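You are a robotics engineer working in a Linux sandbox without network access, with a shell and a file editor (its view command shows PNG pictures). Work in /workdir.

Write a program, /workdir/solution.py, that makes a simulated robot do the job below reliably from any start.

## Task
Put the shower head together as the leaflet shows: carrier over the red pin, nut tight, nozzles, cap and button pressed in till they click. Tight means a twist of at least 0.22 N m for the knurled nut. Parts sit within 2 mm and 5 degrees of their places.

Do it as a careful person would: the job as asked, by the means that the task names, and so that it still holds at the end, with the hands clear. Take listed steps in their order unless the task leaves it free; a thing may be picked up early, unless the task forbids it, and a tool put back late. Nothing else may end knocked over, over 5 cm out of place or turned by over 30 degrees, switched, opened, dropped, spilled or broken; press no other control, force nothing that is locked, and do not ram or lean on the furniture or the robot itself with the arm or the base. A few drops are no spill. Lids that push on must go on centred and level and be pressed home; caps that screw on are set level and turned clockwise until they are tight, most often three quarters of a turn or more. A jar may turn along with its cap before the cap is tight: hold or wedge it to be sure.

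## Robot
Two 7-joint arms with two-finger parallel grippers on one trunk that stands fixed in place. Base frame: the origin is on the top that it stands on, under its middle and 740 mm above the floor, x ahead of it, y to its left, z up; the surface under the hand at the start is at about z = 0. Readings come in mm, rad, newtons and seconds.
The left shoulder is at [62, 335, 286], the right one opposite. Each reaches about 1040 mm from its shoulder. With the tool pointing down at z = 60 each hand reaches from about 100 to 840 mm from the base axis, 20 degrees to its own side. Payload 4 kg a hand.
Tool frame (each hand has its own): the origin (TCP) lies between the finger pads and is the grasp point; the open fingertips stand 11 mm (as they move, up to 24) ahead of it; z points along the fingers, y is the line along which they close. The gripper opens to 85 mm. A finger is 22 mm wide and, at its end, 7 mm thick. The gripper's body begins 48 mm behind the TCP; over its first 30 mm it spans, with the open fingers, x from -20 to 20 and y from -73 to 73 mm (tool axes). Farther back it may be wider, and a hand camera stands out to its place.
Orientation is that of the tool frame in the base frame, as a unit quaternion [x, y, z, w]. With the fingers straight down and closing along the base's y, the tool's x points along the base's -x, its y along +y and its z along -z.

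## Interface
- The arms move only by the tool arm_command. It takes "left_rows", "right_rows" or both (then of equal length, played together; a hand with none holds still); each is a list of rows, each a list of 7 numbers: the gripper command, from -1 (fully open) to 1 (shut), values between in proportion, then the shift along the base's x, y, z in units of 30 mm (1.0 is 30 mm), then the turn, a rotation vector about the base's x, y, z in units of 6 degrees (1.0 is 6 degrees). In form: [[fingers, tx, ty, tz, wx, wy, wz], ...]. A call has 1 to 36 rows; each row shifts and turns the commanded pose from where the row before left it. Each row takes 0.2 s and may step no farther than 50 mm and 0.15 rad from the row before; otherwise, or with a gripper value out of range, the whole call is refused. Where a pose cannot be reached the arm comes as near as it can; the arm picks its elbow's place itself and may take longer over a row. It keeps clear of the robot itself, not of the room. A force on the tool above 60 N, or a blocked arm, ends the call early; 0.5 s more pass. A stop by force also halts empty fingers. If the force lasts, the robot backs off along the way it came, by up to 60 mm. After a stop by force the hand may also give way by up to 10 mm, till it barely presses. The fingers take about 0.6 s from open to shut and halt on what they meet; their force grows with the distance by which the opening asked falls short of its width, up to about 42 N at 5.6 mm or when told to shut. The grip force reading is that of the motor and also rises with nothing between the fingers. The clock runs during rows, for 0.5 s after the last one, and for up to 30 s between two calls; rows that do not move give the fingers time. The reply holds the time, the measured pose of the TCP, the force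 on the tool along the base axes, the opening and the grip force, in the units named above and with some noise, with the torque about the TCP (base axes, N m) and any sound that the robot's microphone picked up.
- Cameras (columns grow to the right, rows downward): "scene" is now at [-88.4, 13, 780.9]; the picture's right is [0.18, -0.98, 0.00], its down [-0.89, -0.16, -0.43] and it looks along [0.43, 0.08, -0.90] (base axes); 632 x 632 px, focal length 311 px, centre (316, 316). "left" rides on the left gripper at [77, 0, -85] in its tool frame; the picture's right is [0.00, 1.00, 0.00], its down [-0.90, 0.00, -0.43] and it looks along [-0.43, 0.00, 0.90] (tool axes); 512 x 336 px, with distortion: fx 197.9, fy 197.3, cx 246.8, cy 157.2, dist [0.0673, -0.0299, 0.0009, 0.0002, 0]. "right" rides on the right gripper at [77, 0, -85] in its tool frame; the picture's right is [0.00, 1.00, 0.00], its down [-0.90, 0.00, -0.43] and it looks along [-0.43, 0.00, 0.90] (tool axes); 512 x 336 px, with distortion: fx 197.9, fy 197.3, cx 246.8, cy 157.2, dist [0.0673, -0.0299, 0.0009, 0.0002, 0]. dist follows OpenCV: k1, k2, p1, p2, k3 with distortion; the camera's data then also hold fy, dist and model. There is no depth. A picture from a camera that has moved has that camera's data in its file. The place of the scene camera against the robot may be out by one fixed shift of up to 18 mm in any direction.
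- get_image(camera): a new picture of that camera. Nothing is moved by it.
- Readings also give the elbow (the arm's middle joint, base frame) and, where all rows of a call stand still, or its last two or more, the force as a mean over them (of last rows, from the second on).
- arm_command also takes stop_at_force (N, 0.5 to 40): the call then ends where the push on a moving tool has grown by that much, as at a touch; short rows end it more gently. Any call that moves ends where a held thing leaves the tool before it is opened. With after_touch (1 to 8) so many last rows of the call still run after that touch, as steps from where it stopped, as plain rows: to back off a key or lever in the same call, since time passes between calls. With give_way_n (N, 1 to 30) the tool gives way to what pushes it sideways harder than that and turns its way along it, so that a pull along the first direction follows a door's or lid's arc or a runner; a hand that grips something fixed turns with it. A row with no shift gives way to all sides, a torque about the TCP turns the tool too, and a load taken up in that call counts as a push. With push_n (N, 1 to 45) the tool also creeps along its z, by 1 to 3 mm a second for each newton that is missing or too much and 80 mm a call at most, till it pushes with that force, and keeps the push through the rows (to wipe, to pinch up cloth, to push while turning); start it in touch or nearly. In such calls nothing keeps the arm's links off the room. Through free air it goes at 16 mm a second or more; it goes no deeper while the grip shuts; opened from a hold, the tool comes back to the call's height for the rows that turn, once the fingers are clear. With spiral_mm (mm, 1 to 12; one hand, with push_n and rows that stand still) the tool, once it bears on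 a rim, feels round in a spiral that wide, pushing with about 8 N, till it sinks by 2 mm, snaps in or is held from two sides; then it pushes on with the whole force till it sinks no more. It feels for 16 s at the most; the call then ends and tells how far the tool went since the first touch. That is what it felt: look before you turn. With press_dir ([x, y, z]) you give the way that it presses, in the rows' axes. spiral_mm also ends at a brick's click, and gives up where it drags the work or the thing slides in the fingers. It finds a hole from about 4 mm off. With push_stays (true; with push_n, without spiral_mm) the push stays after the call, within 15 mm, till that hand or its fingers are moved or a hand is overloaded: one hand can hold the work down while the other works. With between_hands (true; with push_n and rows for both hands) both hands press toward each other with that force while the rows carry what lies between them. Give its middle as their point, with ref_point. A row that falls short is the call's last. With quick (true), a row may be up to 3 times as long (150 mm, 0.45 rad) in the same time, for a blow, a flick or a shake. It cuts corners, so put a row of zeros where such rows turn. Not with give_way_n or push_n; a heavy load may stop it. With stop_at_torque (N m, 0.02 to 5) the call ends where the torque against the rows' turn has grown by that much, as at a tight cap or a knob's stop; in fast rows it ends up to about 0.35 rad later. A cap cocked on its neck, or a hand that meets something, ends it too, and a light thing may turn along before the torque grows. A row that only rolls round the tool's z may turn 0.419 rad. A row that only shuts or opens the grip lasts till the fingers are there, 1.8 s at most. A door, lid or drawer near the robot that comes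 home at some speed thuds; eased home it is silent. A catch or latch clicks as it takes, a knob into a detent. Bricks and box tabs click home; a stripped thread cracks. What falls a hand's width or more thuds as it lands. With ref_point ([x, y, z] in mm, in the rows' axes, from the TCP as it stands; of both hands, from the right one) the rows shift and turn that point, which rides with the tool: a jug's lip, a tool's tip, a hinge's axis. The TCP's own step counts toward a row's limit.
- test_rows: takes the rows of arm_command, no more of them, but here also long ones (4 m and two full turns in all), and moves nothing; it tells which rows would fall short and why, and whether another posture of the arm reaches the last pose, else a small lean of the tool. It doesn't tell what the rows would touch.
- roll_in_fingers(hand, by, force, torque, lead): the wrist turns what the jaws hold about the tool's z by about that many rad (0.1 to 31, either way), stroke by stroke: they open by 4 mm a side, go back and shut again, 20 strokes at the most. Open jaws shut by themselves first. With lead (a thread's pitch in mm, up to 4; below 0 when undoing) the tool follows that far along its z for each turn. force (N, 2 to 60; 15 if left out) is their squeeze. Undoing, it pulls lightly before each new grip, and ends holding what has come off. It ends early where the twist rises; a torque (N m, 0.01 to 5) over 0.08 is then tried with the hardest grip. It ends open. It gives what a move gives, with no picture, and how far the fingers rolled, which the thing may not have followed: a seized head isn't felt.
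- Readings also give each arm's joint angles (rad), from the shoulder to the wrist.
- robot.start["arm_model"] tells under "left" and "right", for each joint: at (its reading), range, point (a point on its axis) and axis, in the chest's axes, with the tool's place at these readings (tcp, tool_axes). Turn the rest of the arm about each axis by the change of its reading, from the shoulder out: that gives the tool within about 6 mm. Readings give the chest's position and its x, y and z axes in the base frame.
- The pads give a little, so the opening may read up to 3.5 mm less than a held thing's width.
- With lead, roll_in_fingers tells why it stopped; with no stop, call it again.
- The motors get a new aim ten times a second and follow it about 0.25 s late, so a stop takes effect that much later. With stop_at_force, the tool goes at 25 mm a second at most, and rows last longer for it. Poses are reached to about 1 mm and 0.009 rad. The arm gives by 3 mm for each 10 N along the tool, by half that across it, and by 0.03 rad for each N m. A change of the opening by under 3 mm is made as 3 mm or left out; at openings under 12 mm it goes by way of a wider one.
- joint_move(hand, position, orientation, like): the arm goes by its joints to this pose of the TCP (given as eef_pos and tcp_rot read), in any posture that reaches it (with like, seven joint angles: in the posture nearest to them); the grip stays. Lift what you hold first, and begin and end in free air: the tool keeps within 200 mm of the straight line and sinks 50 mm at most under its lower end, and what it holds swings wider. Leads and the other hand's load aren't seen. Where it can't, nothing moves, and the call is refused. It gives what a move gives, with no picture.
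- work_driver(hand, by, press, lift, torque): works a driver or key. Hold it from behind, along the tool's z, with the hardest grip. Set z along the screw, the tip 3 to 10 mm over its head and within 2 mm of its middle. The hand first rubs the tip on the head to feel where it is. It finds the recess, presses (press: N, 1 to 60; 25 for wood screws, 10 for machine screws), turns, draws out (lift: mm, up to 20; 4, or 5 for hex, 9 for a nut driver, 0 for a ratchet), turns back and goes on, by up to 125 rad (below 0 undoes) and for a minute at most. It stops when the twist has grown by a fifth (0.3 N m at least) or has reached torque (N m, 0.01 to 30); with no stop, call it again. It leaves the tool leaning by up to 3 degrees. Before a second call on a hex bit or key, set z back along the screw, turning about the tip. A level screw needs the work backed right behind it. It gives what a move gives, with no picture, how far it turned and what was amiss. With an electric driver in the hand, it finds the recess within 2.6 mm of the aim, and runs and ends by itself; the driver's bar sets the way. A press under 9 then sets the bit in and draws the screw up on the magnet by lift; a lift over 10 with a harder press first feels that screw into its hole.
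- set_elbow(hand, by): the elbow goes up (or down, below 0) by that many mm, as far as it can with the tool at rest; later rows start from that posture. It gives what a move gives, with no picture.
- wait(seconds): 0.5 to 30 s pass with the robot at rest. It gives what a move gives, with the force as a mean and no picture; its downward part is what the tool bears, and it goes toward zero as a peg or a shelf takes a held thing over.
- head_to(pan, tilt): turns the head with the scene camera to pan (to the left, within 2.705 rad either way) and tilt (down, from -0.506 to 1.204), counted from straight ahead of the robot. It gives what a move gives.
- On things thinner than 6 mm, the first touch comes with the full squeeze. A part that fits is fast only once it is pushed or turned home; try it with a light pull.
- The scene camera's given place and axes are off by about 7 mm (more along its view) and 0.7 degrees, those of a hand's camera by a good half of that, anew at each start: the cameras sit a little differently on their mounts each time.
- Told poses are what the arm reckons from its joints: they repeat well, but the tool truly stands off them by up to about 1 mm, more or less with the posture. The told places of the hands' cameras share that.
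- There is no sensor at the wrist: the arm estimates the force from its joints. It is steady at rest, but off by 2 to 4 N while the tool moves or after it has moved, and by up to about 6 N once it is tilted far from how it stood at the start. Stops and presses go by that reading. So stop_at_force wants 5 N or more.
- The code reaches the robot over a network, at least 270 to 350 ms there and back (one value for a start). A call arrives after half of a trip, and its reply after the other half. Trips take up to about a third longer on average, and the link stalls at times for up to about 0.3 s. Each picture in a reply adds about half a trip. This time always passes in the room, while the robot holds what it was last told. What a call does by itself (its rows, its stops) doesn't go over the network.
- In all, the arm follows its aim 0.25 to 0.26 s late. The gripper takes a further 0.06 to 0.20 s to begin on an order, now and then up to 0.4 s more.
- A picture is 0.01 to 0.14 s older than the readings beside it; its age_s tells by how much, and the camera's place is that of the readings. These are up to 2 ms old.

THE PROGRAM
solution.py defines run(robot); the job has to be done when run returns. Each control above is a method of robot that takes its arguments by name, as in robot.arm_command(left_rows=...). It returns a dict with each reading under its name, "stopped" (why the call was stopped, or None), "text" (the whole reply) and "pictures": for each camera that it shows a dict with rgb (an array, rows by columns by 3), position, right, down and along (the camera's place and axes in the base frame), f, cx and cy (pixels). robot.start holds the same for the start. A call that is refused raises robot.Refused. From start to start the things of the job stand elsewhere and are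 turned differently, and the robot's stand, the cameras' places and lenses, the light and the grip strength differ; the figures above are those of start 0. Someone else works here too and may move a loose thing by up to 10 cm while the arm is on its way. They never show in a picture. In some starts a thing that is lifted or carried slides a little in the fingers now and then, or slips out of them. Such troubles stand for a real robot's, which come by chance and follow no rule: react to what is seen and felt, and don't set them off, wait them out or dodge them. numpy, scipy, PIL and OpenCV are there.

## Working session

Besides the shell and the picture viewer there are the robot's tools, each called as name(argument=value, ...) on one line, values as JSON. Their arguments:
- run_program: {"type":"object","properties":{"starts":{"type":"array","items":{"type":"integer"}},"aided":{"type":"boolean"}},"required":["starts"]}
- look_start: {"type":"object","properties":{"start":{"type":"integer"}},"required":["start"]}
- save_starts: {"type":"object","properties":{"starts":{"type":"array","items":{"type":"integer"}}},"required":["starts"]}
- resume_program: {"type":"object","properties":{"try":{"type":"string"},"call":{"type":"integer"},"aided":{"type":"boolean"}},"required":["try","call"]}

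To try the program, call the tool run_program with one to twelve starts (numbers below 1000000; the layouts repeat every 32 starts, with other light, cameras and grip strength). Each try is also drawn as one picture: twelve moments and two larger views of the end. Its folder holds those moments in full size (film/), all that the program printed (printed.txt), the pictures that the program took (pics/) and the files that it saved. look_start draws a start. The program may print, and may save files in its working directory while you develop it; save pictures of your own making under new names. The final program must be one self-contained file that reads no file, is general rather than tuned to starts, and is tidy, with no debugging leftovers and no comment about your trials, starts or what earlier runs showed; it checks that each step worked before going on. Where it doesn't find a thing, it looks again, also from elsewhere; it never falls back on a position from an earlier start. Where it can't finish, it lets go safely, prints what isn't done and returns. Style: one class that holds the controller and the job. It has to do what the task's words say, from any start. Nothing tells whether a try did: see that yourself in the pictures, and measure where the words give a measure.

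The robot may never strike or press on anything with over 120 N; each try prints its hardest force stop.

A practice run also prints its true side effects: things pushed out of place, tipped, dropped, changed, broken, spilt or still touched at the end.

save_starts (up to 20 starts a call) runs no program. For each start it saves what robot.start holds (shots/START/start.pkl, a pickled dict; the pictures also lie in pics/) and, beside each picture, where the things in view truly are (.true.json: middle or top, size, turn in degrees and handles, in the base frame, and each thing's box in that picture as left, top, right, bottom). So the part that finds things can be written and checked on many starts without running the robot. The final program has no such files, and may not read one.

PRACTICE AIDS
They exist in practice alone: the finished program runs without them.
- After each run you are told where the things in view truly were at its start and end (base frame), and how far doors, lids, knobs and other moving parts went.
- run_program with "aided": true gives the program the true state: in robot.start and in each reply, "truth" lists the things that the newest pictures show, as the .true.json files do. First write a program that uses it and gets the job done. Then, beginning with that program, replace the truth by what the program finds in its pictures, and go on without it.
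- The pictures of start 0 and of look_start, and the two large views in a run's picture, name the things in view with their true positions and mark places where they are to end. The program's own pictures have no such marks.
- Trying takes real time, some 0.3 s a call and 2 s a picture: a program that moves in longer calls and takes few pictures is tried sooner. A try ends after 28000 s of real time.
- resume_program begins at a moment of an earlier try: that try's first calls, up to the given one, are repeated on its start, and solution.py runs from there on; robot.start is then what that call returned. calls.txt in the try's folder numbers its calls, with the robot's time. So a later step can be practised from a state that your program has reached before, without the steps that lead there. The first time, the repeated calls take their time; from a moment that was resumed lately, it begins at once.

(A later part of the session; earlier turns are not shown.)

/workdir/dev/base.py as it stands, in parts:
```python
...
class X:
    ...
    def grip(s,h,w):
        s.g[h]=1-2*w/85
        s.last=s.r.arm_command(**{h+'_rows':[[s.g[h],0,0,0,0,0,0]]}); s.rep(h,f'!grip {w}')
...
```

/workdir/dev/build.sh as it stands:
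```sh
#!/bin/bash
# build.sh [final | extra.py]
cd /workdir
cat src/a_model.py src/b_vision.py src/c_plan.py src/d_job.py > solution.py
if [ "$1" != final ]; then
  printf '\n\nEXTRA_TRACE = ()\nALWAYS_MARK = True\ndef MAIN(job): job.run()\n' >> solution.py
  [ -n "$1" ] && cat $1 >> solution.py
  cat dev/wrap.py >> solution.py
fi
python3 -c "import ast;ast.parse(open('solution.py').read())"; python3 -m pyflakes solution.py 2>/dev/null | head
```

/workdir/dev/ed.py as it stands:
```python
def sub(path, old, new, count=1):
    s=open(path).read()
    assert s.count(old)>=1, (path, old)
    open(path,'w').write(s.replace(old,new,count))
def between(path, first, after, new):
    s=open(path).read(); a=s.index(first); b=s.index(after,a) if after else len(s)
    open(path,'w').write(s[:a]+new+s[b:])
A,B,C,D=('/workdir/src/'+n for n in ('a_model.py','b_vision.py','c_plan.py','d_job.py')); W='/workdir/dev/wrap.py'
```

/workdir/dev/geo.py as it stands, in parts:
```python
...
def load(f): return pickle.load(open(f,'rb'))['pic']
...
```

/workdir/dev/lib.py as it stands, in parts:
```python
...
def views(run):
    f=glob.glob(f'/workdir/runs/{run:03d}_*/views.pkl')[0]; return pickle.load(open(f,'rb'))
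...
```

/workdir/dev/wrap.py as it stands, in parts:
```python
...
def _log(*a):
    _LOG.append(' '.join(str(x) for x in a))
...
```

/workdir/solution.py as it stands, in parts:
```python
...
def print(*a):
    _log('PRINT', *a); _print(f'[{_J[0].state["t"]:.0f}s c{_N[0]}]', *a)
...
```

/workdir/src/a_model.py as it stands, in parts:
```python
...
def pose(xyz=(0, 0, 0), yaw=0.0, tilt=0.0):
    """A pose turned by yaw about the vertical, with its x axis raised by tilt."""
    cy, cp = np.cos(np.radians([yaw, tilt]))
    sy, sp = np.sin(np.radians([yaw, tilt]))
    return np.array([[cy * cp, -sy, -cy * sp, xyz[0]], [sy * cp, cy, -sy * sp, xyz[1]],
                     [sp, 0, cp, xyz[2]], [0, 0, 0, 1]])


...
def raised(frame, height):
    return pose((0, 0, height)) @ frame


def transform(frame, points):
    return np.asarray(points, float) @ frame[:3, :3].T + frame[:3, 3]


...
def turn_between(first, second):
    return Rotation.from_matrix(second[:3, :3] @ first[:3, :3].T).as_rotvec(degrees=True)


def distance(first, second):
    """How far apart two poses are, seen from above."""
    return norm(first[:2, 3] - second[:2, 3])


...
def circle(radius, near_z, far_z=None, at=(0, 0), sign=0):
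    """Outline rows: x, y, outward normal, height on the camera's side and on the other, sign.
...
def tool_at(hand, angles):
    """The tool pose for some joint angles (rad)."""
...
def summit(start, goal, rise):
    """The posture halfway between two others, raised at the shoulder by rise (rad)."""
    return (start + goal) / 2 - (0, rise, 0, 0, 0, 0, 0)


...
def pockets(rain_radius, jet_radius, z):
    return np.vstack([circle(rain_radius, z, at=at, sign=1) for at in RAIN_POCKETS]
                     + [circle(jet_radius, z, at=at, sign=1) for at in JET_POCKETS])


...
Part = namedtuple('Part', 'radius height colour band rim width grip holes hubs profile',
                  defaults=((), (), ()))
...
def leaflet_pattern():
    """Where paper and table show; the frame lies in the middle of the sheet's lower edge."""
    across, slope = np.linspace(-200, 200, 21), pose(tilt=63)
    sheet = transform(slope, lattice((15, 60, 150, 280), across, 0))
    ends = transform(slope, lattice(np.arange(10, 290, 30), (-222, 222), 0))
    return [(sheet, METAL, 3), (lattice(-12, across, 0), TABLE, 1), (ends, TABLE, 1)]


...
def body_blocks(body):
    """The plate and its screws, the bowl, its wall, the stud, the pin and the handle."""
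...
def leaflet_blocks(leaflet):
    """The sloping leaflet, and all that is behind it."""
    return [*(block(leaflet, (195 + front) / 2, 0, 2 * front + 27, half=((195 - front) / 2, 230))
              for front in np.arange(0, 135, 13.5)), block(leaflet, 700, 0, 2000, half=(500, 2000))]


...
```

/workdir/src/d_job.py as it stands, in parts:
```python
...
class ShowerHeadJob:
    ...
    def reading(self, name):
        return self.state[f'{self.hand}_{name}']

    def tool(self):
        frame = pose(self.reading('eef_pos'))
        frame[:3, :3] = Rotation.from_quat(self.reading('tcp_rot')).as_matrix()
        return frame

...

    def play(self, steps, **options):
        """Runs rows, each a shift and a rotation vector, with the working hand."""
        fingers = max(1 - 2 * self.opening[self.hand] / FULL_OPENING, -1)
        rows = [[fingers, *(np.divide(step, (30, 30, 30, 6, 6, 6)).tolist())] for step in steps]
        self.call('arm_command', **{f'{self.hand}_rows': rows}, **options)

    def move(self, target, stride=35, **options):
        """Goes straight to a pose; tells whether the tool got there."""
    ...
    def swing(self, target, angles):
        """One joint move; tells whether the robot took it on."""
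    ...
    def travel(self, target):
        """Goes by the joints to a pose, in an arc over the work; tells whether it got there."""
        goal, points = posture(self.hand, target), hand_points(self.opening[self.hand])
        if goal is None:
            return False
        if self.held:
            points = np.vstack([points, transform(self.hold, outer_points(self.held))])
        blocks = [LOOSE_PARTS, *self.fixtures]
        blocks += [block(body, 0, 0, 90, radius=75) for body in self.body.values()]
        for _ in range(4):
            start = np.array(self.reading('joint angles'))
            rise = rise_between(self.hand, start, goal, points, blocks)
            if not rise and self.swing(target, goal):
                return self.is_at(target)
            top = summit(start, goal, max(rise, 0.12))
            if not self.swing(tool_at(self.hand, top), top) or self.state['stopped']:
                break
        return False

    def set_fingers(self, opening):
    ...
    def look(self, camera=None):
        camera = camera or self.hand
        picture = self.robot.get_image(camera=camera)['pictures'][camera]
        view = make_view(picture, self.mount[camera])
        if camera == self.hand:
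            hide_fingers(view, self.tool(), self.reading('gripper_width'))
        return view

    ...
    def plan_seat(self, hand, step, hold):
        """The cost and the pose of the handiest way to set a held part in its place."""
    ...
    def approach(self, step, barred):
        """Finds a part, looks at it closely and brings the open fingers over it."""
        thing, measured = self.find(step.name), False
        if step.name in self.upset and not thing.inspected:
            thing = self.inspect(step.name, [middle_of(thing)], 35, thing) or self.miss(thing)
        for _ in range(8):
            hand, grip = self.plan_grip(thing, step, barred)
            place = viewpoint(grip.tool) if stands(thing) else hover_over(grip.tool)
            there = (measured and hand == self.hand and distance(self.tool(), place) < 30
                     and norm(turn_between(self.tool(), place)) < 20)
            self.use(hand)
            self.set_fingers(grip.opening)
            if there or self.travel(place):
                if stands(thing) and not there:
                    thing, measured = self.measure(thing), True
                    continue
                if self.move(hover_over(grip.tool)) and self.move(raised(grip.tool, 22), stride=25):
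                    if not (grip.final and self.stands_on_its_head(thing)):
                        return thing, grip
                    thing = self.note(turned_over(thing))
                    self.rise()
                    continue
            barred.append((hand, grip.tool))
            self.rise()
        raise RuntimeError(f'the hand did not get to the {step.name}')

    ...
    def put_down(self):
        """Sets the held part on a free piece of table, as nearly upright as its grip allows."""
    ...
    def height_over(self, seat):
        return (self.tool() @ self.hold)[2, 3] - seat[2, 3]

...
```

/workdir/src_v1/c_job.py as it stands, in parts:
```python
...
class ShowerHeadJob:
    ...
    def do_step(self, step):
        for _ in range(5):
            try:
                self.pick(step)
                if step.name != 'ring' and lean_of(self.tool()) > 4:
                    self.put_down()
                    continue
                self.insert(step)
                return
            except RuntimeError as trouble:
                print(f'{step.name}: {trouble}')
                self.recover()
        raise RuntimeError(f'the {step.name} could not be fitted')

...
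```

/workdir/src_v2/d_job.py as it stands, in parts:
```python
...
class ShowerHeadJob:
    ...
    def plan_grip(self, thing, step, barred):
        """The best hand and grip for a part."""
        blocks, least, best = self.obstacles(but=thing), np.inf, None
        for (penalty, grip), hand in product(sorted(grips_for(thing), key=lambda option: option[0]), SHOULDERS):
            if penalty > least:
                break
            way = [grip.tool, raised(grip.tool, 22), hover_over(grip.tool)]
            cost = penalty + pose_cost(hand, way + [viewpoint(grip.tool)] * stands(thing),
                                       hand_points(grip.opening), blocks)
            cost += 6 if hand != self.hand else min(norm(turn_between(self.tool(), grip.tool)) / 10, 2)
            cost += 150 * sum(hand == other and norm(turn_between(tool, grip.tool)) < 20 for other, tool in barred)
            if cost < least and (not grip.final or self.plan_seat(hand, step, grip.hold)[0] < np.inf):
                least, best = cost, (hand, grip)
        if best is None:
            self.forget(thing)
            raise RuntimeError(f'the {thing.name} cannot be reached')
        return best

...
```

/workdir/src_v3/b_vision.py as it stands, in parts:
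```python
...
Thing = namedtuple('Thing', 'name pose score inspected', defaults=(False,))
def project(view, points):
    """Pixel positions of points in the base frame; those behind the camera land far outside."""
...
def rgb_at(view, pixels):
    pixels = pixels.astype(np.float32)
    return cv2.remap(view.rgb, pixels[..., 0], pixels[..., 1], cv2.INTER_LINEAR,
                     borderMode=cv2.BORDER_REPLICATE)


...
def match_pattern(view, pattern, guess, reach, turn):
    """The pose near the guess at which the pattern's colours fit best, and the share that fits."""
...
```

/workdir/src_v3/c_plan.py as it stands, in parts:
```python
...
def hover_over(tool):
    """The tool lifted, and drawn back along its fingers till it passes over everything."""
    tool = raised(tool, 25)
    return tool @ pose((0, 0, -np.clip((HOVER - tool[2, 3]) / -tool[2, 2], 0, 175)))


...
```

```bash
cd /workdir && grep -c REFUSED runs/033_start5/log.txt; awk '/do_step spray face/{f=1} f{print; c++} c>32{exit}' runs/033_start5/log.txt | cut -c1-170; grep -A9 "press cap" runs/033_start5/log.txt | cut -c1-150; tail -22 runs/033_start5/log.txt | cut -c1-150
```

```text
0
do_step spray face
pick spray face
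park
  c244 452s l joint  [500.2 330.4 599.6  -0.1  40.1] F [-3  0  2] w 24.8 q [-0.  -0.1  0.   1.2 -0.   1.3  0. ]  
  c245 454s r arm_c  [ 500.  -330.1  600.     0.    40. ] F [0 2 1] w 49.0   
  c246 459s r joint  [885.4 -75.6 134.9  15.   54. ] F [ 2  1 -1] w 49.0 q [ 0.3  1.   0.   1.2 -1.3 -0.   1.2]  
  c247 look right #39
    seen spra(986,-46) known 4
    fit [-0.43 -0.59  0.    0.    0.    0.  ] q0.94
    fit [ 0.01 -0.11  0.    0.    0.   -0.03] q0.99
  c248 462s r arm_c  [884.1 -70.  134.9  12.3  54.1] F [ 2  2 -1] w 49.0    err [-0.2 -1.4 -0.1]
  c249 464s r arm_c  [974.3 -49.4  65.6  12.3  54. ] F [ 0  2 -2] w 49.0    err [ 0.7  0.2 -0. ]
  c250 466s r arm_c {'stop_at_force': 14} [973.9 -50.   44.1  12.3  54.1] F [ 0  1 -1] w 49.0    err [ 0.3 -0.4  0.5]
  c251 468s r arm_c  [974.  -50.3  43.8  12.3  54. ] F [ 0  0 -1] w 34.9   
  c252 469s r arm_c  [973.4 -49.8  68.7  12.3  54. ] F [ 0  1 -1] w 34.9    err [-0.2 -0.2  0.1]
  c253 472s r arm_c  [884.6 -68.  135.2  12.3  54.1] F [ 1  2 -2] w 34.9    err [0.3 0.6 0.2]
put_down
  c254 look scene #40
    arc 0.4
  c255 478s r joint  [ 750.7 -123.8  404.4   76.8   76.3] F [ 0  2 -2] w 34.9 q [ 0.4  0.4  0.1  1.8 -0.2 -0.4  0.5]  
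  c256 483s r joint  [344.6  21.4 135.7  81.8  53.9] F [ 1  3 -2] w 34.9 q [ 0.4  0.6 -0.1  2.4  1.1 -0.9 -0.1]  
  c257 484s r arm_c  [357.8 111.7  68.4  81.6  54. ] F [ 1  4 -2] w 34.9    err [-0.1 -0.1 -0.4]
  c258 486s r arm_c  [357.7 111.2  52.2  81.7  54. ] F [ 2  5 -1] w 34.9    err [-0.2 -0.6  0.4]
  c259 487s r arm_c {'stop_at_force': 10} [357.9 111.1  43.9  81.7  54. ] F [ 1  3 -1] w 34.9    err [-0.  -0.7  0.4]
  c260 488s r arm_c  [357.7 111.1  43.9  81.7  54. ] F [ 1  3 -1] w 47.9   
  c261 490s r arm_c  [357.8 111.6  68.6  81.8  53.9] F [0 5 0] w 47.9    err [-0.1 -0.2  0.1]
  c262 492s r arm_c  [344.   21.2 134.3  81.8  53.9] F [0 4 0] w 47.9    err [-0.5 -0.  -0.7]
pick spray face
  c263 493s r arm_c  [344.1  21.3 134.3  81.8  53.9] F [0 3 0] w 47.9   
    arc 0.12
  c264 497s r joint  [485.1  25.3 147.4  70.3  34.6] F [ 1  1 -1] w 47.9 q [ 0.7  0.5 -0.   2.   0.6  0.  -0.2]  
  c265 500s r joint  [321.9  77.2 134.8  51.7   0.2] F [ 0 -1 -1] w 47.9 q [ 1.   0.6 -0.   1.6  0.   0.9 -0.1]  
  c266 look right #41
  c326 698s r arm_c  [350.1 -74.   54.4  29.8   0.2] F [0 1 0] w 20.9    err [ 0.1 -0.3 -0.1]
  c327 699s r arm_c  [349.6 -74.1 134.4  29.8   0.2] F [-1  0 -1] w 20.9    err [-0.4 -0.4 -0.6]
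insert button
  c328 703s r joint  [599.5 -84.3 135.3  30.3   0. ] F [0 0 0] w 20.9 q [ 0.4  0.8  0.   1.2 -0.   1.1  0.1]  
  c329 704s r arm_c  [599.9 -84.9  75.7  30.3   0.1] F [0 1 0] w 20.9    err [ 0.1  0.1 -0.1]
  c330 705s r arm_c  [600.  -84.2  70.5  30.3   0.1] F [0 1 0] w 20.9    err [0.2 0.8 0.7]
  c331 706s r arm_c {'stop_at_force': 11} [599.3 -84.   63.8  30.3   0.1] F [1 2 2] w 20.9    err [-0.5  1.   1.2]
    height_over 2.40
    height_over 2.40
  c332 708s r arm_c  [599.5 -84.8  63.   29.8   0.2] F [ 1  1 -1] w 27.7   
press button
  c333 709s r arm_c  [600.  -84.8  83.4  29.8   0.2] F [ 0  1 -3] w 27.7    err [0.2 0.2 0.3]
  c334 711s r arm_c  [599.9 -84.9  83.1  29.8   0.2] F [ 0  1 -2] w 0.0   
  c335 712s r arm_c  [599.6 -84.7  81.   29.8   0.2] F [ 0  1 -2] w 0.0    err [-0.3  0.3  0.5]
  c336 714s r arm_c {'stop_at_force': 11} [599.8 -84.6  72.8  29.8   0.2] F [-2  1  2] w 0.0    err [-0.1  0.4  0.7]
  c337 716s r arm_c {'push_n': 28} [600.5 -84.5  71.4  29.8   0.4] F [-10  -2  28] w 0.0   ['heard: snap']
  c338 719s r arm_c  [600.4 -85.3  79.5  29.9   0.3] F [ 0  2 -1] w 0.0    err [ -0.1  -0.8 -16.9]
  c339 720s r arm_c  [600.4 -83.8  96.   29.9   0.3] F [ 0  2 -1] w 0.0    err [-0.1  0.7 -0.4]
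  c340 721s r arm_c  [599.5 -84.4 134.6  29.9   0.3] F [ 0  1 -1] w 0.0    err [-0.8  0.3 -0.4]
PRINT The shower head is put together.
park
  c341 725s r joint  [ 500.2 -329.7  600.5    0.1   40. ] F [ 2  2 -1] w 0.0 q [-0.  -0.1 -0.   1.2 -0.   1.3  0. ]  
```

```bash
cd /workdir && cat > dev/x_rest.py <<'E'
def MAIN(j):
    V = _pk.load(open('/workdir/runs/032_start5/views.pkl', 'rb'))
    v = V[41]
    j.hand = 'right'; j.body = {'left': v['body'], 'right': v['body']}; j.held = v['held']; j.hold = v['hold']
    j.mount['scene'] = v['mount']; j.opening['right'] = 0; j.aim['right'] = j.tool()
    j.leaflet, _ = match_pattern(j.look('scene'), leaflet_pattern(), v['body'] @ pose((265, 0, 0)), (70, 250), 18)
    j.fixtures = body_blocks(v['body']) + leaflet_blocks(j.leaflet)
    j.things = [Thing(n, pose((x, y, 0)), 1) for n, x, y in (('nut', 455, -111), ('cap', 301, -178), ('button', 350, -73))]
    _log('q', np.array(j.reading('joint angles')).round(2).tolist())
    j.put_down()
E
dev/build.sh dev/x_rest.py
```

```text
(no output)
```

resume_program(try="032_start5", call=253)

```text
start 5: the program ran to its end; ended at 493 s after 18 calls; force stops 0; side effects: none; picture: runs/034_start5/film.png
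truly, at the start (base frame, mm): water filter middle [433.0, 70.0, 10.0], turned 160.0 degrees; flow limiter middle [546.0, -76.0, 7.0], turned -93.0 degrees; sealing ring middle [763.0, -105.0, 15.0], turned 180.0 degrees; nozzle carrier middle [773.0, 70.0, 11.0], turned -147.0 degrees; spray face middle [986.0, -47.0, 14.0], turned 117.0 degrees; rain nozzle middle [218.0, 78.0, 9.0], turned 111.0 degrees; jet nozzle middle [420.0, 178.0, 9.0], turned 69.0 degrees; rain nozzle middle [334.0, 132.0, 9.0], turned 100.0 degrees; jet nozzle middle [645.0, 184.0, 9.0], turned 90.0 degrees; rain nozzle middle [304.0, -54.0, 9.0], turned -119.0 degrees; jet nozzle middle [451.0, 10.0, 9.0], turned -134.0 degrees; knurled nut middle [455.0, -111.0, 6.0], turned 152.0 degrees; trim cap middle [301.0, -178.0, 7.0], turned -49.0 degrees; mode button middle [350.0, -73.0, 8.0], turned -40.0 degrees; leaflet middle [615.0, -306.0, 133.0], turned -176.0 degrees
truly, at the end (base frame, mm): water filter middle [600.0, 1.0, 26.0], turned 99.0 degrees; flow limiter middle [600.0, 1.0, 38.0], turned -94.0 degrees; sealing ring middle [599.0, 35.0, 43.0], turned 135.0 degrees; nozzle carrier middle [601.0, 35.0, 57.0], turned -179.0 degrees; spray face middle [390.0, 64.0, 14.0], turned -115.0 degrees; rain nozzle middle [561.0, 34.0, 58.0], turned 51.0 degrees; jet nozzle middle [581.0, 0.0, 58.0], turned 8.0 degrees; rain nozzle middle [621.0, 0.0, 58.0], turned 174.0 degrees; jet nozzle middle [580.0, 69.0, 58.0], turned -150.0 degrees; rain nozzle middle [620.0, 69.0, 58.0], turned -89.0 degrees; jet nozzle middle [641.0, 35.0, 58.0], turned -133.0 degrees; knurled nut middle [455.0, -111.0, 6.0], turned 152.0 degrees; trim cap middle [301.0, -178.0, 7.0], turned -49.0 degrees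; mode button middle [350.0, -73.0, 8.0], turned -40.0 degrees; leaflet middle [615.0, -306.0, 133.0], turned -176.0 degrees; ring rest middle [763.0, -105.0, 6.0], turned -180.0 degrees
sim 493s calls 18 pics 2 cpu 1s
```

```bash
cd /workdir && cut -c1-200 runs/034_start5/log.txt
```

```text
  c1 look scene #0
q [0.47, 1.04, 0.26, 1.18, -1.91, 0.03, 1.66]
put_down
  c2 look scene #1
    arc 0.4
  c3 joint_move REFUSED it found no way there; nothing moved [ 754.  -153.9  397.6] [0.43, 0.43, 0.13, 1.81, -0.41, -0.44, 0.78]
    arc 0.25
  c4 joint_move REFUSED it found no way there; nothing moved [ 749.1 -111.1  289.5] [0.49, 0.58, 0.13, 1.82, -0.41, -0.44, 0.79]
    arc 0.4
  c5 joint_move REFUSED it found no way there; nothing moved [ 760.  -154.5  404.7] [0.42, 0.43, 0.13, 1.79, -0.42, -0.42, 0.76]
    arc 0.25
  c6 joint_move REFUSED it found no way there; nothing moved [ 756.  -114.9  294.7] [0.48, 0.58, 0.13, 1.8, -0.41, -0.43, 0.77]
    arc 0.25
  c7 joint_move REFUSED it found no way there; nothing moved [734.4 -64.9 291.1] [0.55, 0.58, 0.13, 1.81, -0.41, -0.44, 0.78]
    arc 0.25
  c8 joint_move REFUSED it found no way there; nothing moved [741.7 -72.3 295. ] [0.54, 0.58, 0.13, 1.8, -0.41, -0.43, 0.77]
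    arc 0.25
  c9 joint_move REFUSED it found no way there; nothing moved [ 763.  -117.4  300.1] [0.47, 0.58, 0.13, 1.78, -0.42, -0.42, 0.75]
    arc 0.25
  c10 joint_move REFUSED it found no way there; nothing moved [749.  -78.3 299.3] [0.53, 0.58, 0.13, 1.78, -0.42, -0.42, 0.76]
    arc 0.12
  c11 481s r joint  [734.   95.3 214.9  97.1  56.3] F [ 1  3 -2] w 34.9 q [ 0.4  0.9  0.1  1.2 -1.3  0.8  2. ]  
  c12 484s r joint  [469.3  -3.3 134.9 139.9  54. ] F [1 4 0] w 34.9 q [ 0.2  1.1 -0.   1.1 -0.7  1.6  2.4]  
  c13 486s r arm_c  [399.4  55.2  68.9 139.8  54.1] F [0 3 1] w 34.9    err [-0.6  0.3 -0.1]
  c14 487s r arm_c  [399.7  54.8  51.9 139.8  54.1] F [-1  2  0] w 34.9    err [-0.3 -0.1 -0.1]
  c15 488s r arm_c {'stop_at_force': 10} [399.6  55.2  43.8 139.9  54.3] F [1 2 1] w 34.9    err [-0.4  0.3  0.1]
  c16 490s r arm_c  [399.8  55.   43.5 140.2  54. ] F [1 2 0] w 47.9   
  c17 491s r arm_c  [400.4  55.1  68.7 140.4  53.9] F [0 4 0] w 47.9    err [0.4 0.2 0. ]
  c18 493s r arm_c  [469.8  -4.  134.9 140.2  54.1] F [-1  3  1] w 47.9    err [-0.2 -0.3 -0.1]
```

```bash
cd /workdir && cat > /tmp/e.py <<'E'
exec(open('dev/ed.py').read())
sub(D,"""            top = summit(start, goal, max(rise, 0.12))
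            if not self.swing(tool_at(self.hand, top), top) or self.state['stopped']:
                break
""","""            top = summit(start, goal, max(rise, 0.12))
            if not any(self.swing(tool_at(self.hand, angles), angles)
                       for angles in (top, (start + top) / 2)) or self.state['stopped']:
                break
""")
E
python3 /tmp/e.py; dev/build.sh dev/x_rest.py
```

```text
(no output)
```

resume_program(try="032_start5", call=253)

```text
start 5: the program ran to its end; ended at 497 s after 12 calls; force stops 0; side effects: none; picture: runs/035_start5/film.png
truly, at the start (base frame, mm): water filter middle [433.0, 70.0, 10.0], turned 160.0 degrees; flow limiter middle [546.0, -76.0, 7.0], turned -93.0 degrees; sealing ring middle [763.0, -105.0, 15.0], turned 180.0 degrees; nozzle carrier middle [773.0, 70.0, 11.0], turned -147.0 degrees; spray face middle [986.0, -47.0, 14.0], turned 117.0 degrees; rain nozzle middle [218.0, 78.0, 9.0], turned 111.0 degrees; jet nozzle middle [420.0, 178.0, 9.0], turned 69.0 degrees; rain nozzle middle [334.0, 132.0, 9.0], turned 100.0 degrees; jet nozzle middle [645.0, 184.0, 9.0], turned 90.0 degrees; rain nozzle middle [304.0, -54.0, 9.0], turned -119.0 degrees; jet nozzle middle [451.0, 10.0, 9.0], turned -134.0 degrees; knurled nut middle [455.0, -111.0, 6.0], turned 152.0 degrees; trim cap middle [301.0, -178.0, 7.0], turned -49.0 degrees; mode button middle [350.0, -73.0, 8.0], turned -40.0 degrees; leaflet middle [615.0, -306.0, 133.0], turned -176.0 degrees
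truly, at the end (base frame, mm): sealing ring middle [599.0, 35.0, 43.0], turned 135.0 degrees; nozzle carrier middle [601.0, 35.0, 57.0], turned -179.0 degrees; spray face middle [360.0, 123.0, 14.0], turned -174.0 degrees; rain nozzle middle [561.0, 34.0, 58.0], turned 51.0 degrees; jet nozzle middle [581.0, 0.0, 58.0], turned 8.0 degrees; rain nozzle middle [621.0, 0.0, 58.0], turned 174.0 degrees; jet nozzle middle [580.0, 69.0, 58.0], turned -150.0 degrees; rain nozzle middle [620.0, 69.0, 58.0], turned -89.0 degrees; jet nozzle middle [641.0, 35.0, 58.0], turned -133.0 degrees; knurled nut middle [455.0, -111.0, 6.0], turned 152.0 degrees; trim cap middle [301.0, -178.0, 7.0], turned -49.0 degrees; leaflet middle [615.0, -306.0, 133.0], turned -176.0 degrees
sim 496s calls 12 pics 2 cpu 1s
```

```bash
cd /workdir && cut -c1-200 runs/035_start5/log.txt
```

```text
  c1 look scene #0
q [0.47, 1.04, 0.26, 1.18, -1.91, 0.03, 1.66]
put_down
  c2 look scene #1
    arc 0.4
  c3 joint_move REFUSED it found no way there; nothing moved [ 754.  -153.9  397.6] [0.43, 0.43, 0.13, 1.81, -0.41, -0.44, 0.78]
  c4 478s r joint  [ 827.3 -153.3  252.8   35.1   59.8] F [ 0  2 -1] w 34.9 q [ 0.5  0.7  0.2  1.5 -1.1 -0.2  1.2]  
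    arc 0.25
  c5 482s r joint  [ 705.8 -110.9  354.3   84.4   74.1] F [ 1  1 -3] w 34.9 q [ 0.4  0.4  0.1  2.  -0.  -0.5  0.5]  
  c6 487s r joint  [343.9  20.2 134.8  81.4  54.1] F [ 1  2 -2] w 34.9 q [ 0.3  0.6 -0.   2.4  1.1 -0.9 -0.1]  
  c7 489s r arm_c  [357.8 109.7  68.9  81.5  54.1] F [ 1  5 -2] w 34.9    err [ 0.2 -0.5 -0.1]
  c8 490s r arm_c  [357.4 109.8  51.5  81.5  54.2] F [ 0  4 -1] w 34.9    err [-0.2 -0.4 -0.5]
  c9 492s r arm_c {'stop_at_force': 10} [357.5 109.9  44.5  81.6  54.2] F [-1  4 -1] w 34.9    err [-0.1 -0.3  0.8]
  c10 493s r arm_c  [357.5 110.   44.3  81.5  54.1] F [0 4 0] w 47.9   
  c11 494s r arm_c  [357.6 109.9  69.1  81.4  54.1] F [0 2 0] w 47.9    err [-0.  -0.3  0.4]
  c12 496s r arm_c  [343.6  19.8 135.3  81.7  54.2] F [ 0  3 -1] w 47.9    err [-0.6 -0.1  0.3]
```

```bash
cd /workdir && sed -i 's/        for _ in range(4):\n            start/XX/' src/d_job.py && grep -n "for _ in range(4)" src/d_job.py; awk 'length>100 {print FILENAME": "FNR": "$0}' src/*.py; python3 -m pyflakes --version; dev/build.sh final; python3 - <<'E'
import ast,re
s=open('/workdir/solution.py').read()
t=ast.parse(s)
names=[n.name for n in ast.walk(t) if isinstance(n,ast.FunctionDef)]
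names+= [x.id for n in t.body if isinstance(n,ast.Assign) for tg in n.targets for x in ast.walk(tg) if isinstance(x,ast.Name)]
names+= [a.asname or a.name for n in t.body if isinstance(n,(ast.Import,ast.ImportFrom)) for a in n.names]
for n in names:
    if len(re.findall(r'\b'+n+r'\b',s))<2: print('unused',n)
for a in set(re.findall(r'self\.(\w+) = ',s)):
    if len(re.findall(r'self\.'+a+r'\b',s))<3: print('attr',a,len(re.findall(r'self\.'+a+r'\b',s)))
E
```

```text
104:        for _ in range(4):
src/a_model.py: 258:     'spray face': Part(68.5, 28.3, 'white', (54, 68, 19.6), circle(68.5, 0, 19.6), 35.4, (21, 21, 24),
src/b_vision.py: 106:     return list({thing.name: thing for thing in sorted(things, key=lambda thing: thing.score)}.values())
src/b_vision.py: 239:     outer, inner = rgb_at(view, project(view, transform(frame, [points + normals, points - normals])))
src/b_vision.py: 244:     """The exact pose of a part that lies flat near the guess, and the share of outline that fits."""
src/d_job.py: 153:         """Pictures of a spot by a hand's camera, from places that far beside it and back from it."""
src/d_job.py: 370:             if cost < least and not (grip.final and np.isinf(self.plan_seat(hand, step, grip.hold)[0])):
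src/d_job.py: 505:         self.hold = pose(grip.tool[:3, :3].T @ (grip.tool - self.tool())[:3, 3] * (1, 0, 1)) @ grip.hold
src/d_job.py: 546:             near = norm(turn_between(self.tool(), target)) < 20 and distance(self.tool(), target) < 40
src/d_job.py: 551:         if not (self.move(raised(target, step.entry + 9)) and self.move(raised(target, step.entry + 3), stride=8)):
src/d_job.py: 579:             return self.clicked or self.height_over(seat) < (step.entry - 2.5 if step.clicks else 1.5)
unused __init__
python3.13: No module named pyflakes
```

```bash
cd /workdir && cat > /tmp/e.py <<'E'
exec(open('dev/ed.py').read())
sub(D,"        for _ in range(4):\n            start","        for _ in range(5):\n            start")
sub(A,"""    'spray face': Part(68.5, 28.3, 'white', (54, 68, 19.6), circle(68.5, 0, 19.6), 35.4, (21, 21, 24),
                       pockets(11.85, 9.8, 19.6), [(19, 28.3)], [(68.5, 0), (68.5, 19.6)]),
""","""    'spray face': Part(68.5, 28.3, 'white', (54, 68, 19.6), circle(68.5, 0, 19.6), 35.4,
                       (21, 21, 24), pockets(11.85, 9.8, 19.6), [(19, 28.3)],
                       [(68.5, 0), (68.5, 19.6)]),
""")
sub(B,"""    return list({thing.name: thing for thing in sorted(things, key=lambda thing: thing.score)}.values())
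""","""    things.sort(key=lambda thing: thing.score)
    return list({thing.name: thing for thing in things}.values())
""")
sub(B,"""    outer, inner = rgb_at(view, project(view, transform(frame, [points + normals, points - normals])))
""","""    sides = transform(frame, [points + normals, points - normals])
    outer, inner = rgb_at(view, project(view, sides))
""")
sub(B,"The exact pose of a part that lies flat near the guess, and the share of outline that fits.","The exact pose of a part lying flat near the guess, and the share of outline that fits.")
sub(D,"Pictures of a spot by a hand's camera, from places that far beside it and back from it.","Pictures of a spot by a hand's camera, from that far beside it and back from it.")
sub(D,"""            if cost < least and not (grip.final and np.isinf(self.plan_seat(hand, step, grip.hold)[0])):
""","""            if cost < least and (not grip.final
                                 or self.plan_seat(hand, step, grip.hold)[0] < np.inf):
""")
sub(D,"""        self.hold = pose(grip.tool[:3, :3].T @ (grip.tool - self.tool())[:3, 3] * (1, 0, 1)) @ grip.hold
""","""        offset = grip.tool[:3, :3].T @ (grip.tool - self.tool())[:3, 3]
        self.hold = pose(offset * (1, 0, 1)) @ grip.hold
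""")
sub(D,"""            near = norm(turn_between(self.tool(), target)) < 20 and distance(self.tool(), target) < 40
            if cost == np.inf or not (self.move if near else self.travel)(hover_over(target)):
""","""            go_to = self.move if self.is_near(target, 40) else self.travel
            if cost == np.inf or not go_to(hover_over(target)):
""")
sub(D,"""            there = (measured and hand == self.hand and distance(self.tool(), place) < 30
                     and norm(turn_between(self.tool(), place)) < 20)
""","""            there = measured and hand == self.hand and self.is_near(place, 30)
""")
sub(D,"""    def play(self, steps""","""    def is_near(self, target, reach):
        tool = self.tool()
        return distance(tool, target) < reach and norm(turn_between(tool, target)) < 20

    def play(self, steps""")
sub(D,"""        if not (self.move(raised(target, step.entry + 9)) and self.move(raised(target, step.entry + 3), stride=8)):
""","""        if not (self.move(raised(target, step.entry + 9))
                and self.move(raised(target, step.entry + 3), stride=8)):
""")
sub(D,"""            return self.clicked or self.height_over(seat) < (step.entry - 2.5 if step.clicks else 1.5)

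""","""            return self.clicked or self.height_over(seat) < greatest

        greatest = step.entry - 2.5 if step.clicks else 1.5
""")
E
python3 /tmp/e.py; awk 'length>100 {print FILENAME": "FNR": "$0}' src/*.py; dev/build.sh
```

```text
(no output)
```

run_program(starts=[32,33,34,43,39,47])

```text
start 32: the program ran to its end; ended at 689 s after 328 calls; force stops 0; side effects: none; picture: runs/036_start32/film.png
truly, at the start (base frame, mm): water filter middle [384.0, -270.0, 10.0], turned -49.0 degrees; flow limiter middle [270.0, -103.0, 7.0], turned 26.0 degrees; sealing ring middle [440.0, 237.0, 15.0], turned -98.0 degrees; nozzle carrier middle [249.0, 245.0, 11.0], turned -66.0 degrees; spray face middle [470.0, 471.0, 14.0], turned 128.0 degrees; rain nozzle middle [243.0, -210.0, 9.0], turned -140.0 degrees; jet nozzle middle [319.0, -226.0, 9.0], turned -35.0 degrees; rain nozzle middle [173.0, -164.0, 9.0], turned -17.0 degrees; jet nozzle middle [440.0, -53.0, 9.0], turned 141.0 degrees; rain nozzle middle [144.0, -272.0, 9.0], turned -161.0 degrees; jet nozzle middle [263.0, -314.0, 9.0], turned -26.0 degrees; knurled nut middle [323.0, -137.0, 6.0], turned -74.0 degrees; trim cap middle [499.0, -74.0, 7.0], turned 164.0 degrees; mode button middle [149.0, 92.0, 8.0], turned 76.0 degrees; ring rest middle [440.0, 237.0, 6.0], turned -98.0 degrees; leaflet middle [674.0, -58.0, 133.0], turned -82.0 degrees
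truly, at the end (base frame, mm): spray face middle [315.0, 50.0, 54.0], turned 30.0 degrees; rain nozzle middle [281.0, 70.0, 58.0], turned 162.0 degrees; jet nozzle middle [350.0, 30.0, 58.0], turned -95.0 degrees; rain nozzle middle [351.0, 70.0, 58.0], turned -3.0 degrees; jet nozzle middle [316.0, 90.0, 58.0], turned 142.0 degrees; rain nozzle middle [315.0, 10.0, 58.0], turned -86.0 degrees; jet nozzle middle [281.0, 30.0, 58.0], turned -86.0 degrees; knurled nut middle [315.0, 50.0, 74.0], turned -53.0 degrees; trim cap middle [315.0, 50.0, 82.0], turned 179.0 degrees; mode button middle [433.0, 50.0, 40.0], turned 31.0 degrees
[685s c327] The shower head is put together.
sim 689s calls 328 pics 48 cpu 22s

start 33: the program ran to its end; ended at 759 s after 362 calls; force stops 0; side effects: none; picture: runs/036_start33/film.png
truly, at the start (base frame, mm): water filter middle [673.0, -169.0, 10.0], turned 170.0 degrees; flow limiter middle [659.0, 194.0, 7.0], turned -99.0 degrees; sealing ring middle [782.0, -100.0, 15.0], turned -175.0 degrees; nozzle carrier middle [767.0, 160.0, 11.0], turned -108.0 degrees; spray face middle [966.0, -90.0, 14.0], turned 75.0 degrees; rain nozzle middle [346.0, -55.0, 9.0], turned -72.0 degrees; jet nozzle middle [421.0, 50.0, 9.0], turned -123.0 degrees; rain nozzle middle [462.0, 52.0, 9.0], turned 6.0 degrees; jet nozzle middle [165.0, -71.0, 9.0], turned -136.0 degrees; rain nozzle middle [558.0, 153.0, 9.0], turned -33.0 degrees; jet nozzle middle [438.0, -134.0, 9.0], turned -135.0 degrees; knurled nut middle [470.0, -14.0, 6.0], turned -12.0 degrees; trim cap middle [492.0, -94.0, 7.0], turned -131.0 degrees; mode button middle [653.0, -129.0, 8.0], turned -93.0 degrees; leaflet middle [583.0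, -323.0, 133.0], turned 176.0 degrees; ring rest middle [782.0, -100.0, 6.0], turned -175.0 degrees
truly, at the end (base frame, mm): spray face middle [600.0, 35.0, 54.0], turned 60.0 degrees; rain nozzle middle [560.0, 34.0, 58.0], turned -131.0 degrees; jet nozzle middle [640.0, 35.0, 58.0], turned -168.0 degrees; rain nozzle middle [621.0, 0.0, 58.0], turned 66.0 degrees; jet nozzle middle [581.0, 0.0, 58.0], turned -76.0 degrees; rain nozzle middle [619.0, 70.0, 58.0], turned -1.0 degrees; jet nozzle middle [579.0, 69.0, 58.0], turned -14.0 degrees; knurled nut middle [600.0, 35.0, 74.0], turned 6.0 degrees; trim cap middle [600.0, 35.0, 81.0], turned -131.0 degrees; mode button middle [600.0, -83.0, 40.0], turned -62.0 degrees
[385s c197] jet nozzle: the fingers did not get the jet nozzle
[755s c361] The shower head is put together.
sim 759s calls 362 pics 52 cpu 23s

start 34: the program ran to its end; ended at 758 s after 380 calls; force stops 0; side effects: none; picture: runs/036_start34/film.png
truly, at the start (base frame, mm): water filter middle [503.0, 64.0, 10.0], turned -94.0 degrees; sealing ring middle [454.0, 209.0, 15.0], turned -95.0 degrees; nozzle carrier middle [228.0, 324.0, 11.0], turned 157.0 degrees; spray face middle [458.0, 376.0, 14.0], turned -5.0 degrees; rain nozzle middle [248.0, -155.0, 9.0], turned 30.0 degrees; jet nozzle middle [431.0, 83.0, 9.0], turned -95.0 degrees; rain nozzle middle [194.0, 21.0, 9.0], turned -44.0 degrees; jet nozzle middle [530.0, -268.0, 9.0], turned 97.0 degrees; rain nozzle middle [208.0, -355.0, 9.0], turned -17.0 degrees; jet nozzle middle [159.0, -311.0, 9.0], turned 140.0 degrees; knurled nut middle [262.0, -420.0, 6.0], turned -94.0 degrees; trim cap middle [394.0, -183.0, 7.0], turned -78.0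 degrees; mode button middle [249.0, -249.0, 8.0], turned 148.0 degrees; ring rest middle [454.0, 209.0, 6.0], turned -95.0 degrees; leaflet middle [663.0, 67.0, 133.0], turned -87.0 degrees
truly, at the end (base frame, mm): spray face middle [315.0, 1.0, 54.0], turned -90.0 degrees; rain nozzle middle [280.0, 20.0, 58.0], turned -14.0 degrees; jet nozzle middle [314.0, 41.0, 58.0], turned -97.0 degrees; rain nozzle middle [349.0, 21.0, 58.0], turned -118.0 degrees; jet nozzle middle [350.0, -19.0, 58.0], turned 157.0 degrees; rain nozzle middle [316.0, -39.0, 58.0], turned 89.0 degrees; jet nozzle middle [281.0, -20.0, 58.0], turned 140.0 degrees; knurled nut middle [315.0, 0.0, 74.0], turned -24.0 degrees; trim cap middle [315.0, 0.0, 81.0], turned -63.0 degrees; mode button middle [433.0, 0.0, 40.0], turned 179.0 degrees
[173s c79] ring: the ring does not lie well in the fingers
[755s c379] The shower head is put together.
sim 757s calls 380 pics 57 cpu 30s

start 43: the program ran to its end; ended at 746 s after 298 calls; force stops 0; side effects: none; picture: runs/036_start43/film.png
truly, at the start (base frame, mm): water filter middle [274.0, -74.0, 10.0], turned -102.0 degrees; sealing ring middle [450.0, 266.0, 15.0], turned -102.0 degrees; nozzle carrier middle [159.0, 142.0, 11.0], turned -156.0 degrees; spray face middle [469.0, 469.0, 14.0], turned 38.0 degrees; rain nozzle middle [308.0, -327.0, 9.0], turned -89.0 degrees; jet nozzle middle [300.0, -22.0, 9.0], turned -28.0 degrees; rain nozzle middle [376.0, -251.0, 9.0], turned -40.0 degrees; jet nozzle middle [229.0, -23.0, 9.0], turned -140.0 degrees; rain nozzle middle [528.0, 3.0, 9.0], turned -73.0 degrees; jet nozzle middle [460.0, 58.0, 9.0], turned -138.0 degrees; knurled nut middle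 [407.0, -41.0, 6.0], turned 94.0 degrees; trim cap middle [248.0, -150.0, 7.0], turned 103.0 degrees; mode button middle [414.0, 53.0, 8.0], turned -101.0 degrees; ring rest middle [450.0, 266.0, 6.0], turned -102.0 degrees; leaflet middle [663.0, 48.0, 133.0], turned -91.0 degrees
truly, at the end (base frame, mm): water filter middle [345.0, -109.0, 10.0], turned -99.0 degrees; flow limiter middle [139.0, -171.0, 7.0], turned 48.0 degrees; sealing ring middle [450.0, 266.0, 15.0], turned -102.0 degrees; nozzle carrier middle [159.0, 142.0, 11.0], turned -156.0 degrees; spray face middle [469.0, 469.0, 14.0], turned 38.0 degrees; rain nozzle middle [308.0, -327.0, 9.0], turned -89.0 degrees; jet nozzle middle [300.0, -22.0, 9.0], turned -28.0 degrees; rain nozzle middle [376.0, -251.0, 9.0], turned -40.0 degrees; jet nozzle middle [229.0, -23.0, 9.0], turned -140.0 degrees; rain nozzle middle [528.0, 3.0, 9.0], turned -73.0 degrees; jet nozzle middle [460.0, 58.0, 9.0], turned -138.0 degrees; knurled nut middle [407.0, -41.0, 6.0], turned 94.0 degrees; trim cap middle [248.0, -150.0, 7.0], turned 103.0 degrees; mode button middle [414.0, 53.0, 8.0], turned -101.0 degrees
[112s c37] filter: the filter has moved
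[117s c41] filter: the filter is not where it was seen
[162s c57] filter: the filter did not go into its place
[274s c103] filter: the filter did not go into its place
[385s c148] filter: the filter did not go into its place
[498s c194] filter: the filter did not go into its place
[611s c240] filter: the filter did not go into its place
[724s c286] filter: the filter did not go into its place
[742s c297] Stopped: the filter could not be fitted. Not done: filter, limiter, ring, carrier, rain nozzle, rain nozzle, rain nozzle, jet nozzle, jet nozzle, jet nozzle, spray face, nut, cap, button
sim 746s calls 298 pics 65 cpu 66s

start 39: the program ran to its end; ended at 953 s after 440 calls; force stops 0; side effects: none; picture: runs/036_start39/film.png
truly, at the start (base frame, mm): water filter middle [529.0, -88.0, 10.0], turned 100.0 degrees; flow limiter middle [446.0, 74.0, 7.0], turned 151.0 degrees; sealing ring middle [462.0, 171.0, 15.0], turned -90.0 degrees; nozzle carrier middle [140.0, 143.0, 11.0], turned 35.0 degrees; spray face middle [380.0, 346.0, 14.0], turned 23.0 degrees; rain nozzle middle [327.0, -312.0, 9.0], turned 177.0 degrees; jet nozzle middle [212.0, 26.0, 9.0], turned -123.0 degrees; rain nozzle middle [328.0, -153.0, 9.0], turned 166.0 degrees; jet nozzle middle [435.0, -62.0, 9.0], turned 5.0 degrees; rain nozzle middle [268.0, -146.0, 9.0], turned 94.0 degrees; jet nozzle middle [238.0, -395.0, 9.0], turned -167.0 degrees; knurled nut middle [89.0, -221.0, 6.0], turned -82.0 degrees; trim cap middle [472.0, -138.0, 7.0], turned 15.0 degrees; mode button middle [387.0, -391.0, 8.0], turned 43.0 degrees; ring rest middle [462.0, 171.0, 6.0], turned -90.0 degrees; leaflet middle [693.0, -58.0, 133.0], turned -90.0 degrees
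truly, at the end (base frame, mm): spray face middle [314.0, 0.0, 54.0], turned 30.0 degrees; rain nozzle middle [314.0, -40.0, 58.0], turned 146.0 degrees; jet nozzle middle [279.0, -20.0, 58.0], turned -4.0 degrees; rain nozzle middle [349.0, 20.0, 58.0], turned 106.0 degrees; jet nozzle middle [315.0, 40.0, 58.0], turned -84.0 degrees; rain nozzle middle [280.0, 20.0, 58.0], turned 108.0 degrees; jet nozzle middle [349.0, -20.0, 58.0], turned -73.0 degrees; knurled nut middle [315.0, 0.0, 74.0], turned -81.0 degrees; trim cap middle [315.0, 0.0, 81.0], turned 15.0 degrees; mode button middle [433.0, 0.0, 40.0], turned 102.0 degrees
[280s c123] rain nozzle: the rain nozzle did not go into its place
[370s c164] rain nozzle: the rain nozzle did not go into its place
[950s c439] The shower head is put together.
sim 953s calls 440 pics 72 cpu 55s

start 47: the program ran to its end; ended at 1093 s after 503 calls; force stops 0; side effects: none; picture: runs/036_start47/film.png
truly, at the start (base frame, mm): water filter middle [489.0, 172.0, 10.0], turned 165.0 degrees; flow limiter middle [392.0, 159.0, 7.0], turned -108.0 degrees; sealing ring middle [824.0, 7.0, 15.0], turned 177.0 degrees; nozzle carrier middle [757.0, 206.0, 11.0], turned -48.0 degrees; spray face middle [1022.0, 114.0, 14.0], turned 61.0 degrees; rain nozzle middle [586.0, 152.0, 9.0], turned -154.0 degrees; jet nozzle middle [202.0, -13.0, 9.0], turned 164.0 degrees; rain nozzle middle [314.0, 136.0, 9.0], turned -173.0 degrees; jet nozzle middle [276.0, -20.0, 9.0], turned -156.0 degrees; rain nozzle middle [667.0, -182.0, 9.0], turned 177.0 degrees; jet nozzle middle [297.0, 183.0, 9.0], turned 21.0 degrees; knurled nut middle [395.0, -55.0, 6.0], turned 4.0 degrees; trim cap middle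 [468.0, -5.0, 7.0], turned -2.0 degrees; mode button middle [446.0, 103.0, 8.0], turned -133.0 degrees; leaflet middle [551.0, -340.0, 133.0], turned 174.0 degrees
truly, at the end (base frame, mm): spray face middle [600.0, 35.0, 54.0], turned 60.0 degrees; rain nozzle middle [620.0, 0.0, 58.0], turned -64.0 degrees; rain nozzle middle [560.0, 34.0, 58.0], turned -53.0 degrees; jet nozzle middle [580.0, 69.0, 58.0], turned 144.0 degrees; rain nozzle middle [620.0, 69.0, 58.0], turned 133.0 degrees; knurled nut middle [600.0, 35.0, 74.0], turned -55.0 degrees; trim cap middle [600.0, 35.0, 82.0], turned -1.0 degrees; mode button middle [600.0, -83.0, 41.0], turned -148.0 degrees
[158s c66] limiter: the limiter does not lie in its place
[250s c109] limiter: the fingers did not get the limiter
[583s c259] carrier: the fingers did not get the carrier
[1088s c502] The shower head is put together.
sim 1093s calls 503 pics 91 cpu 70s
```

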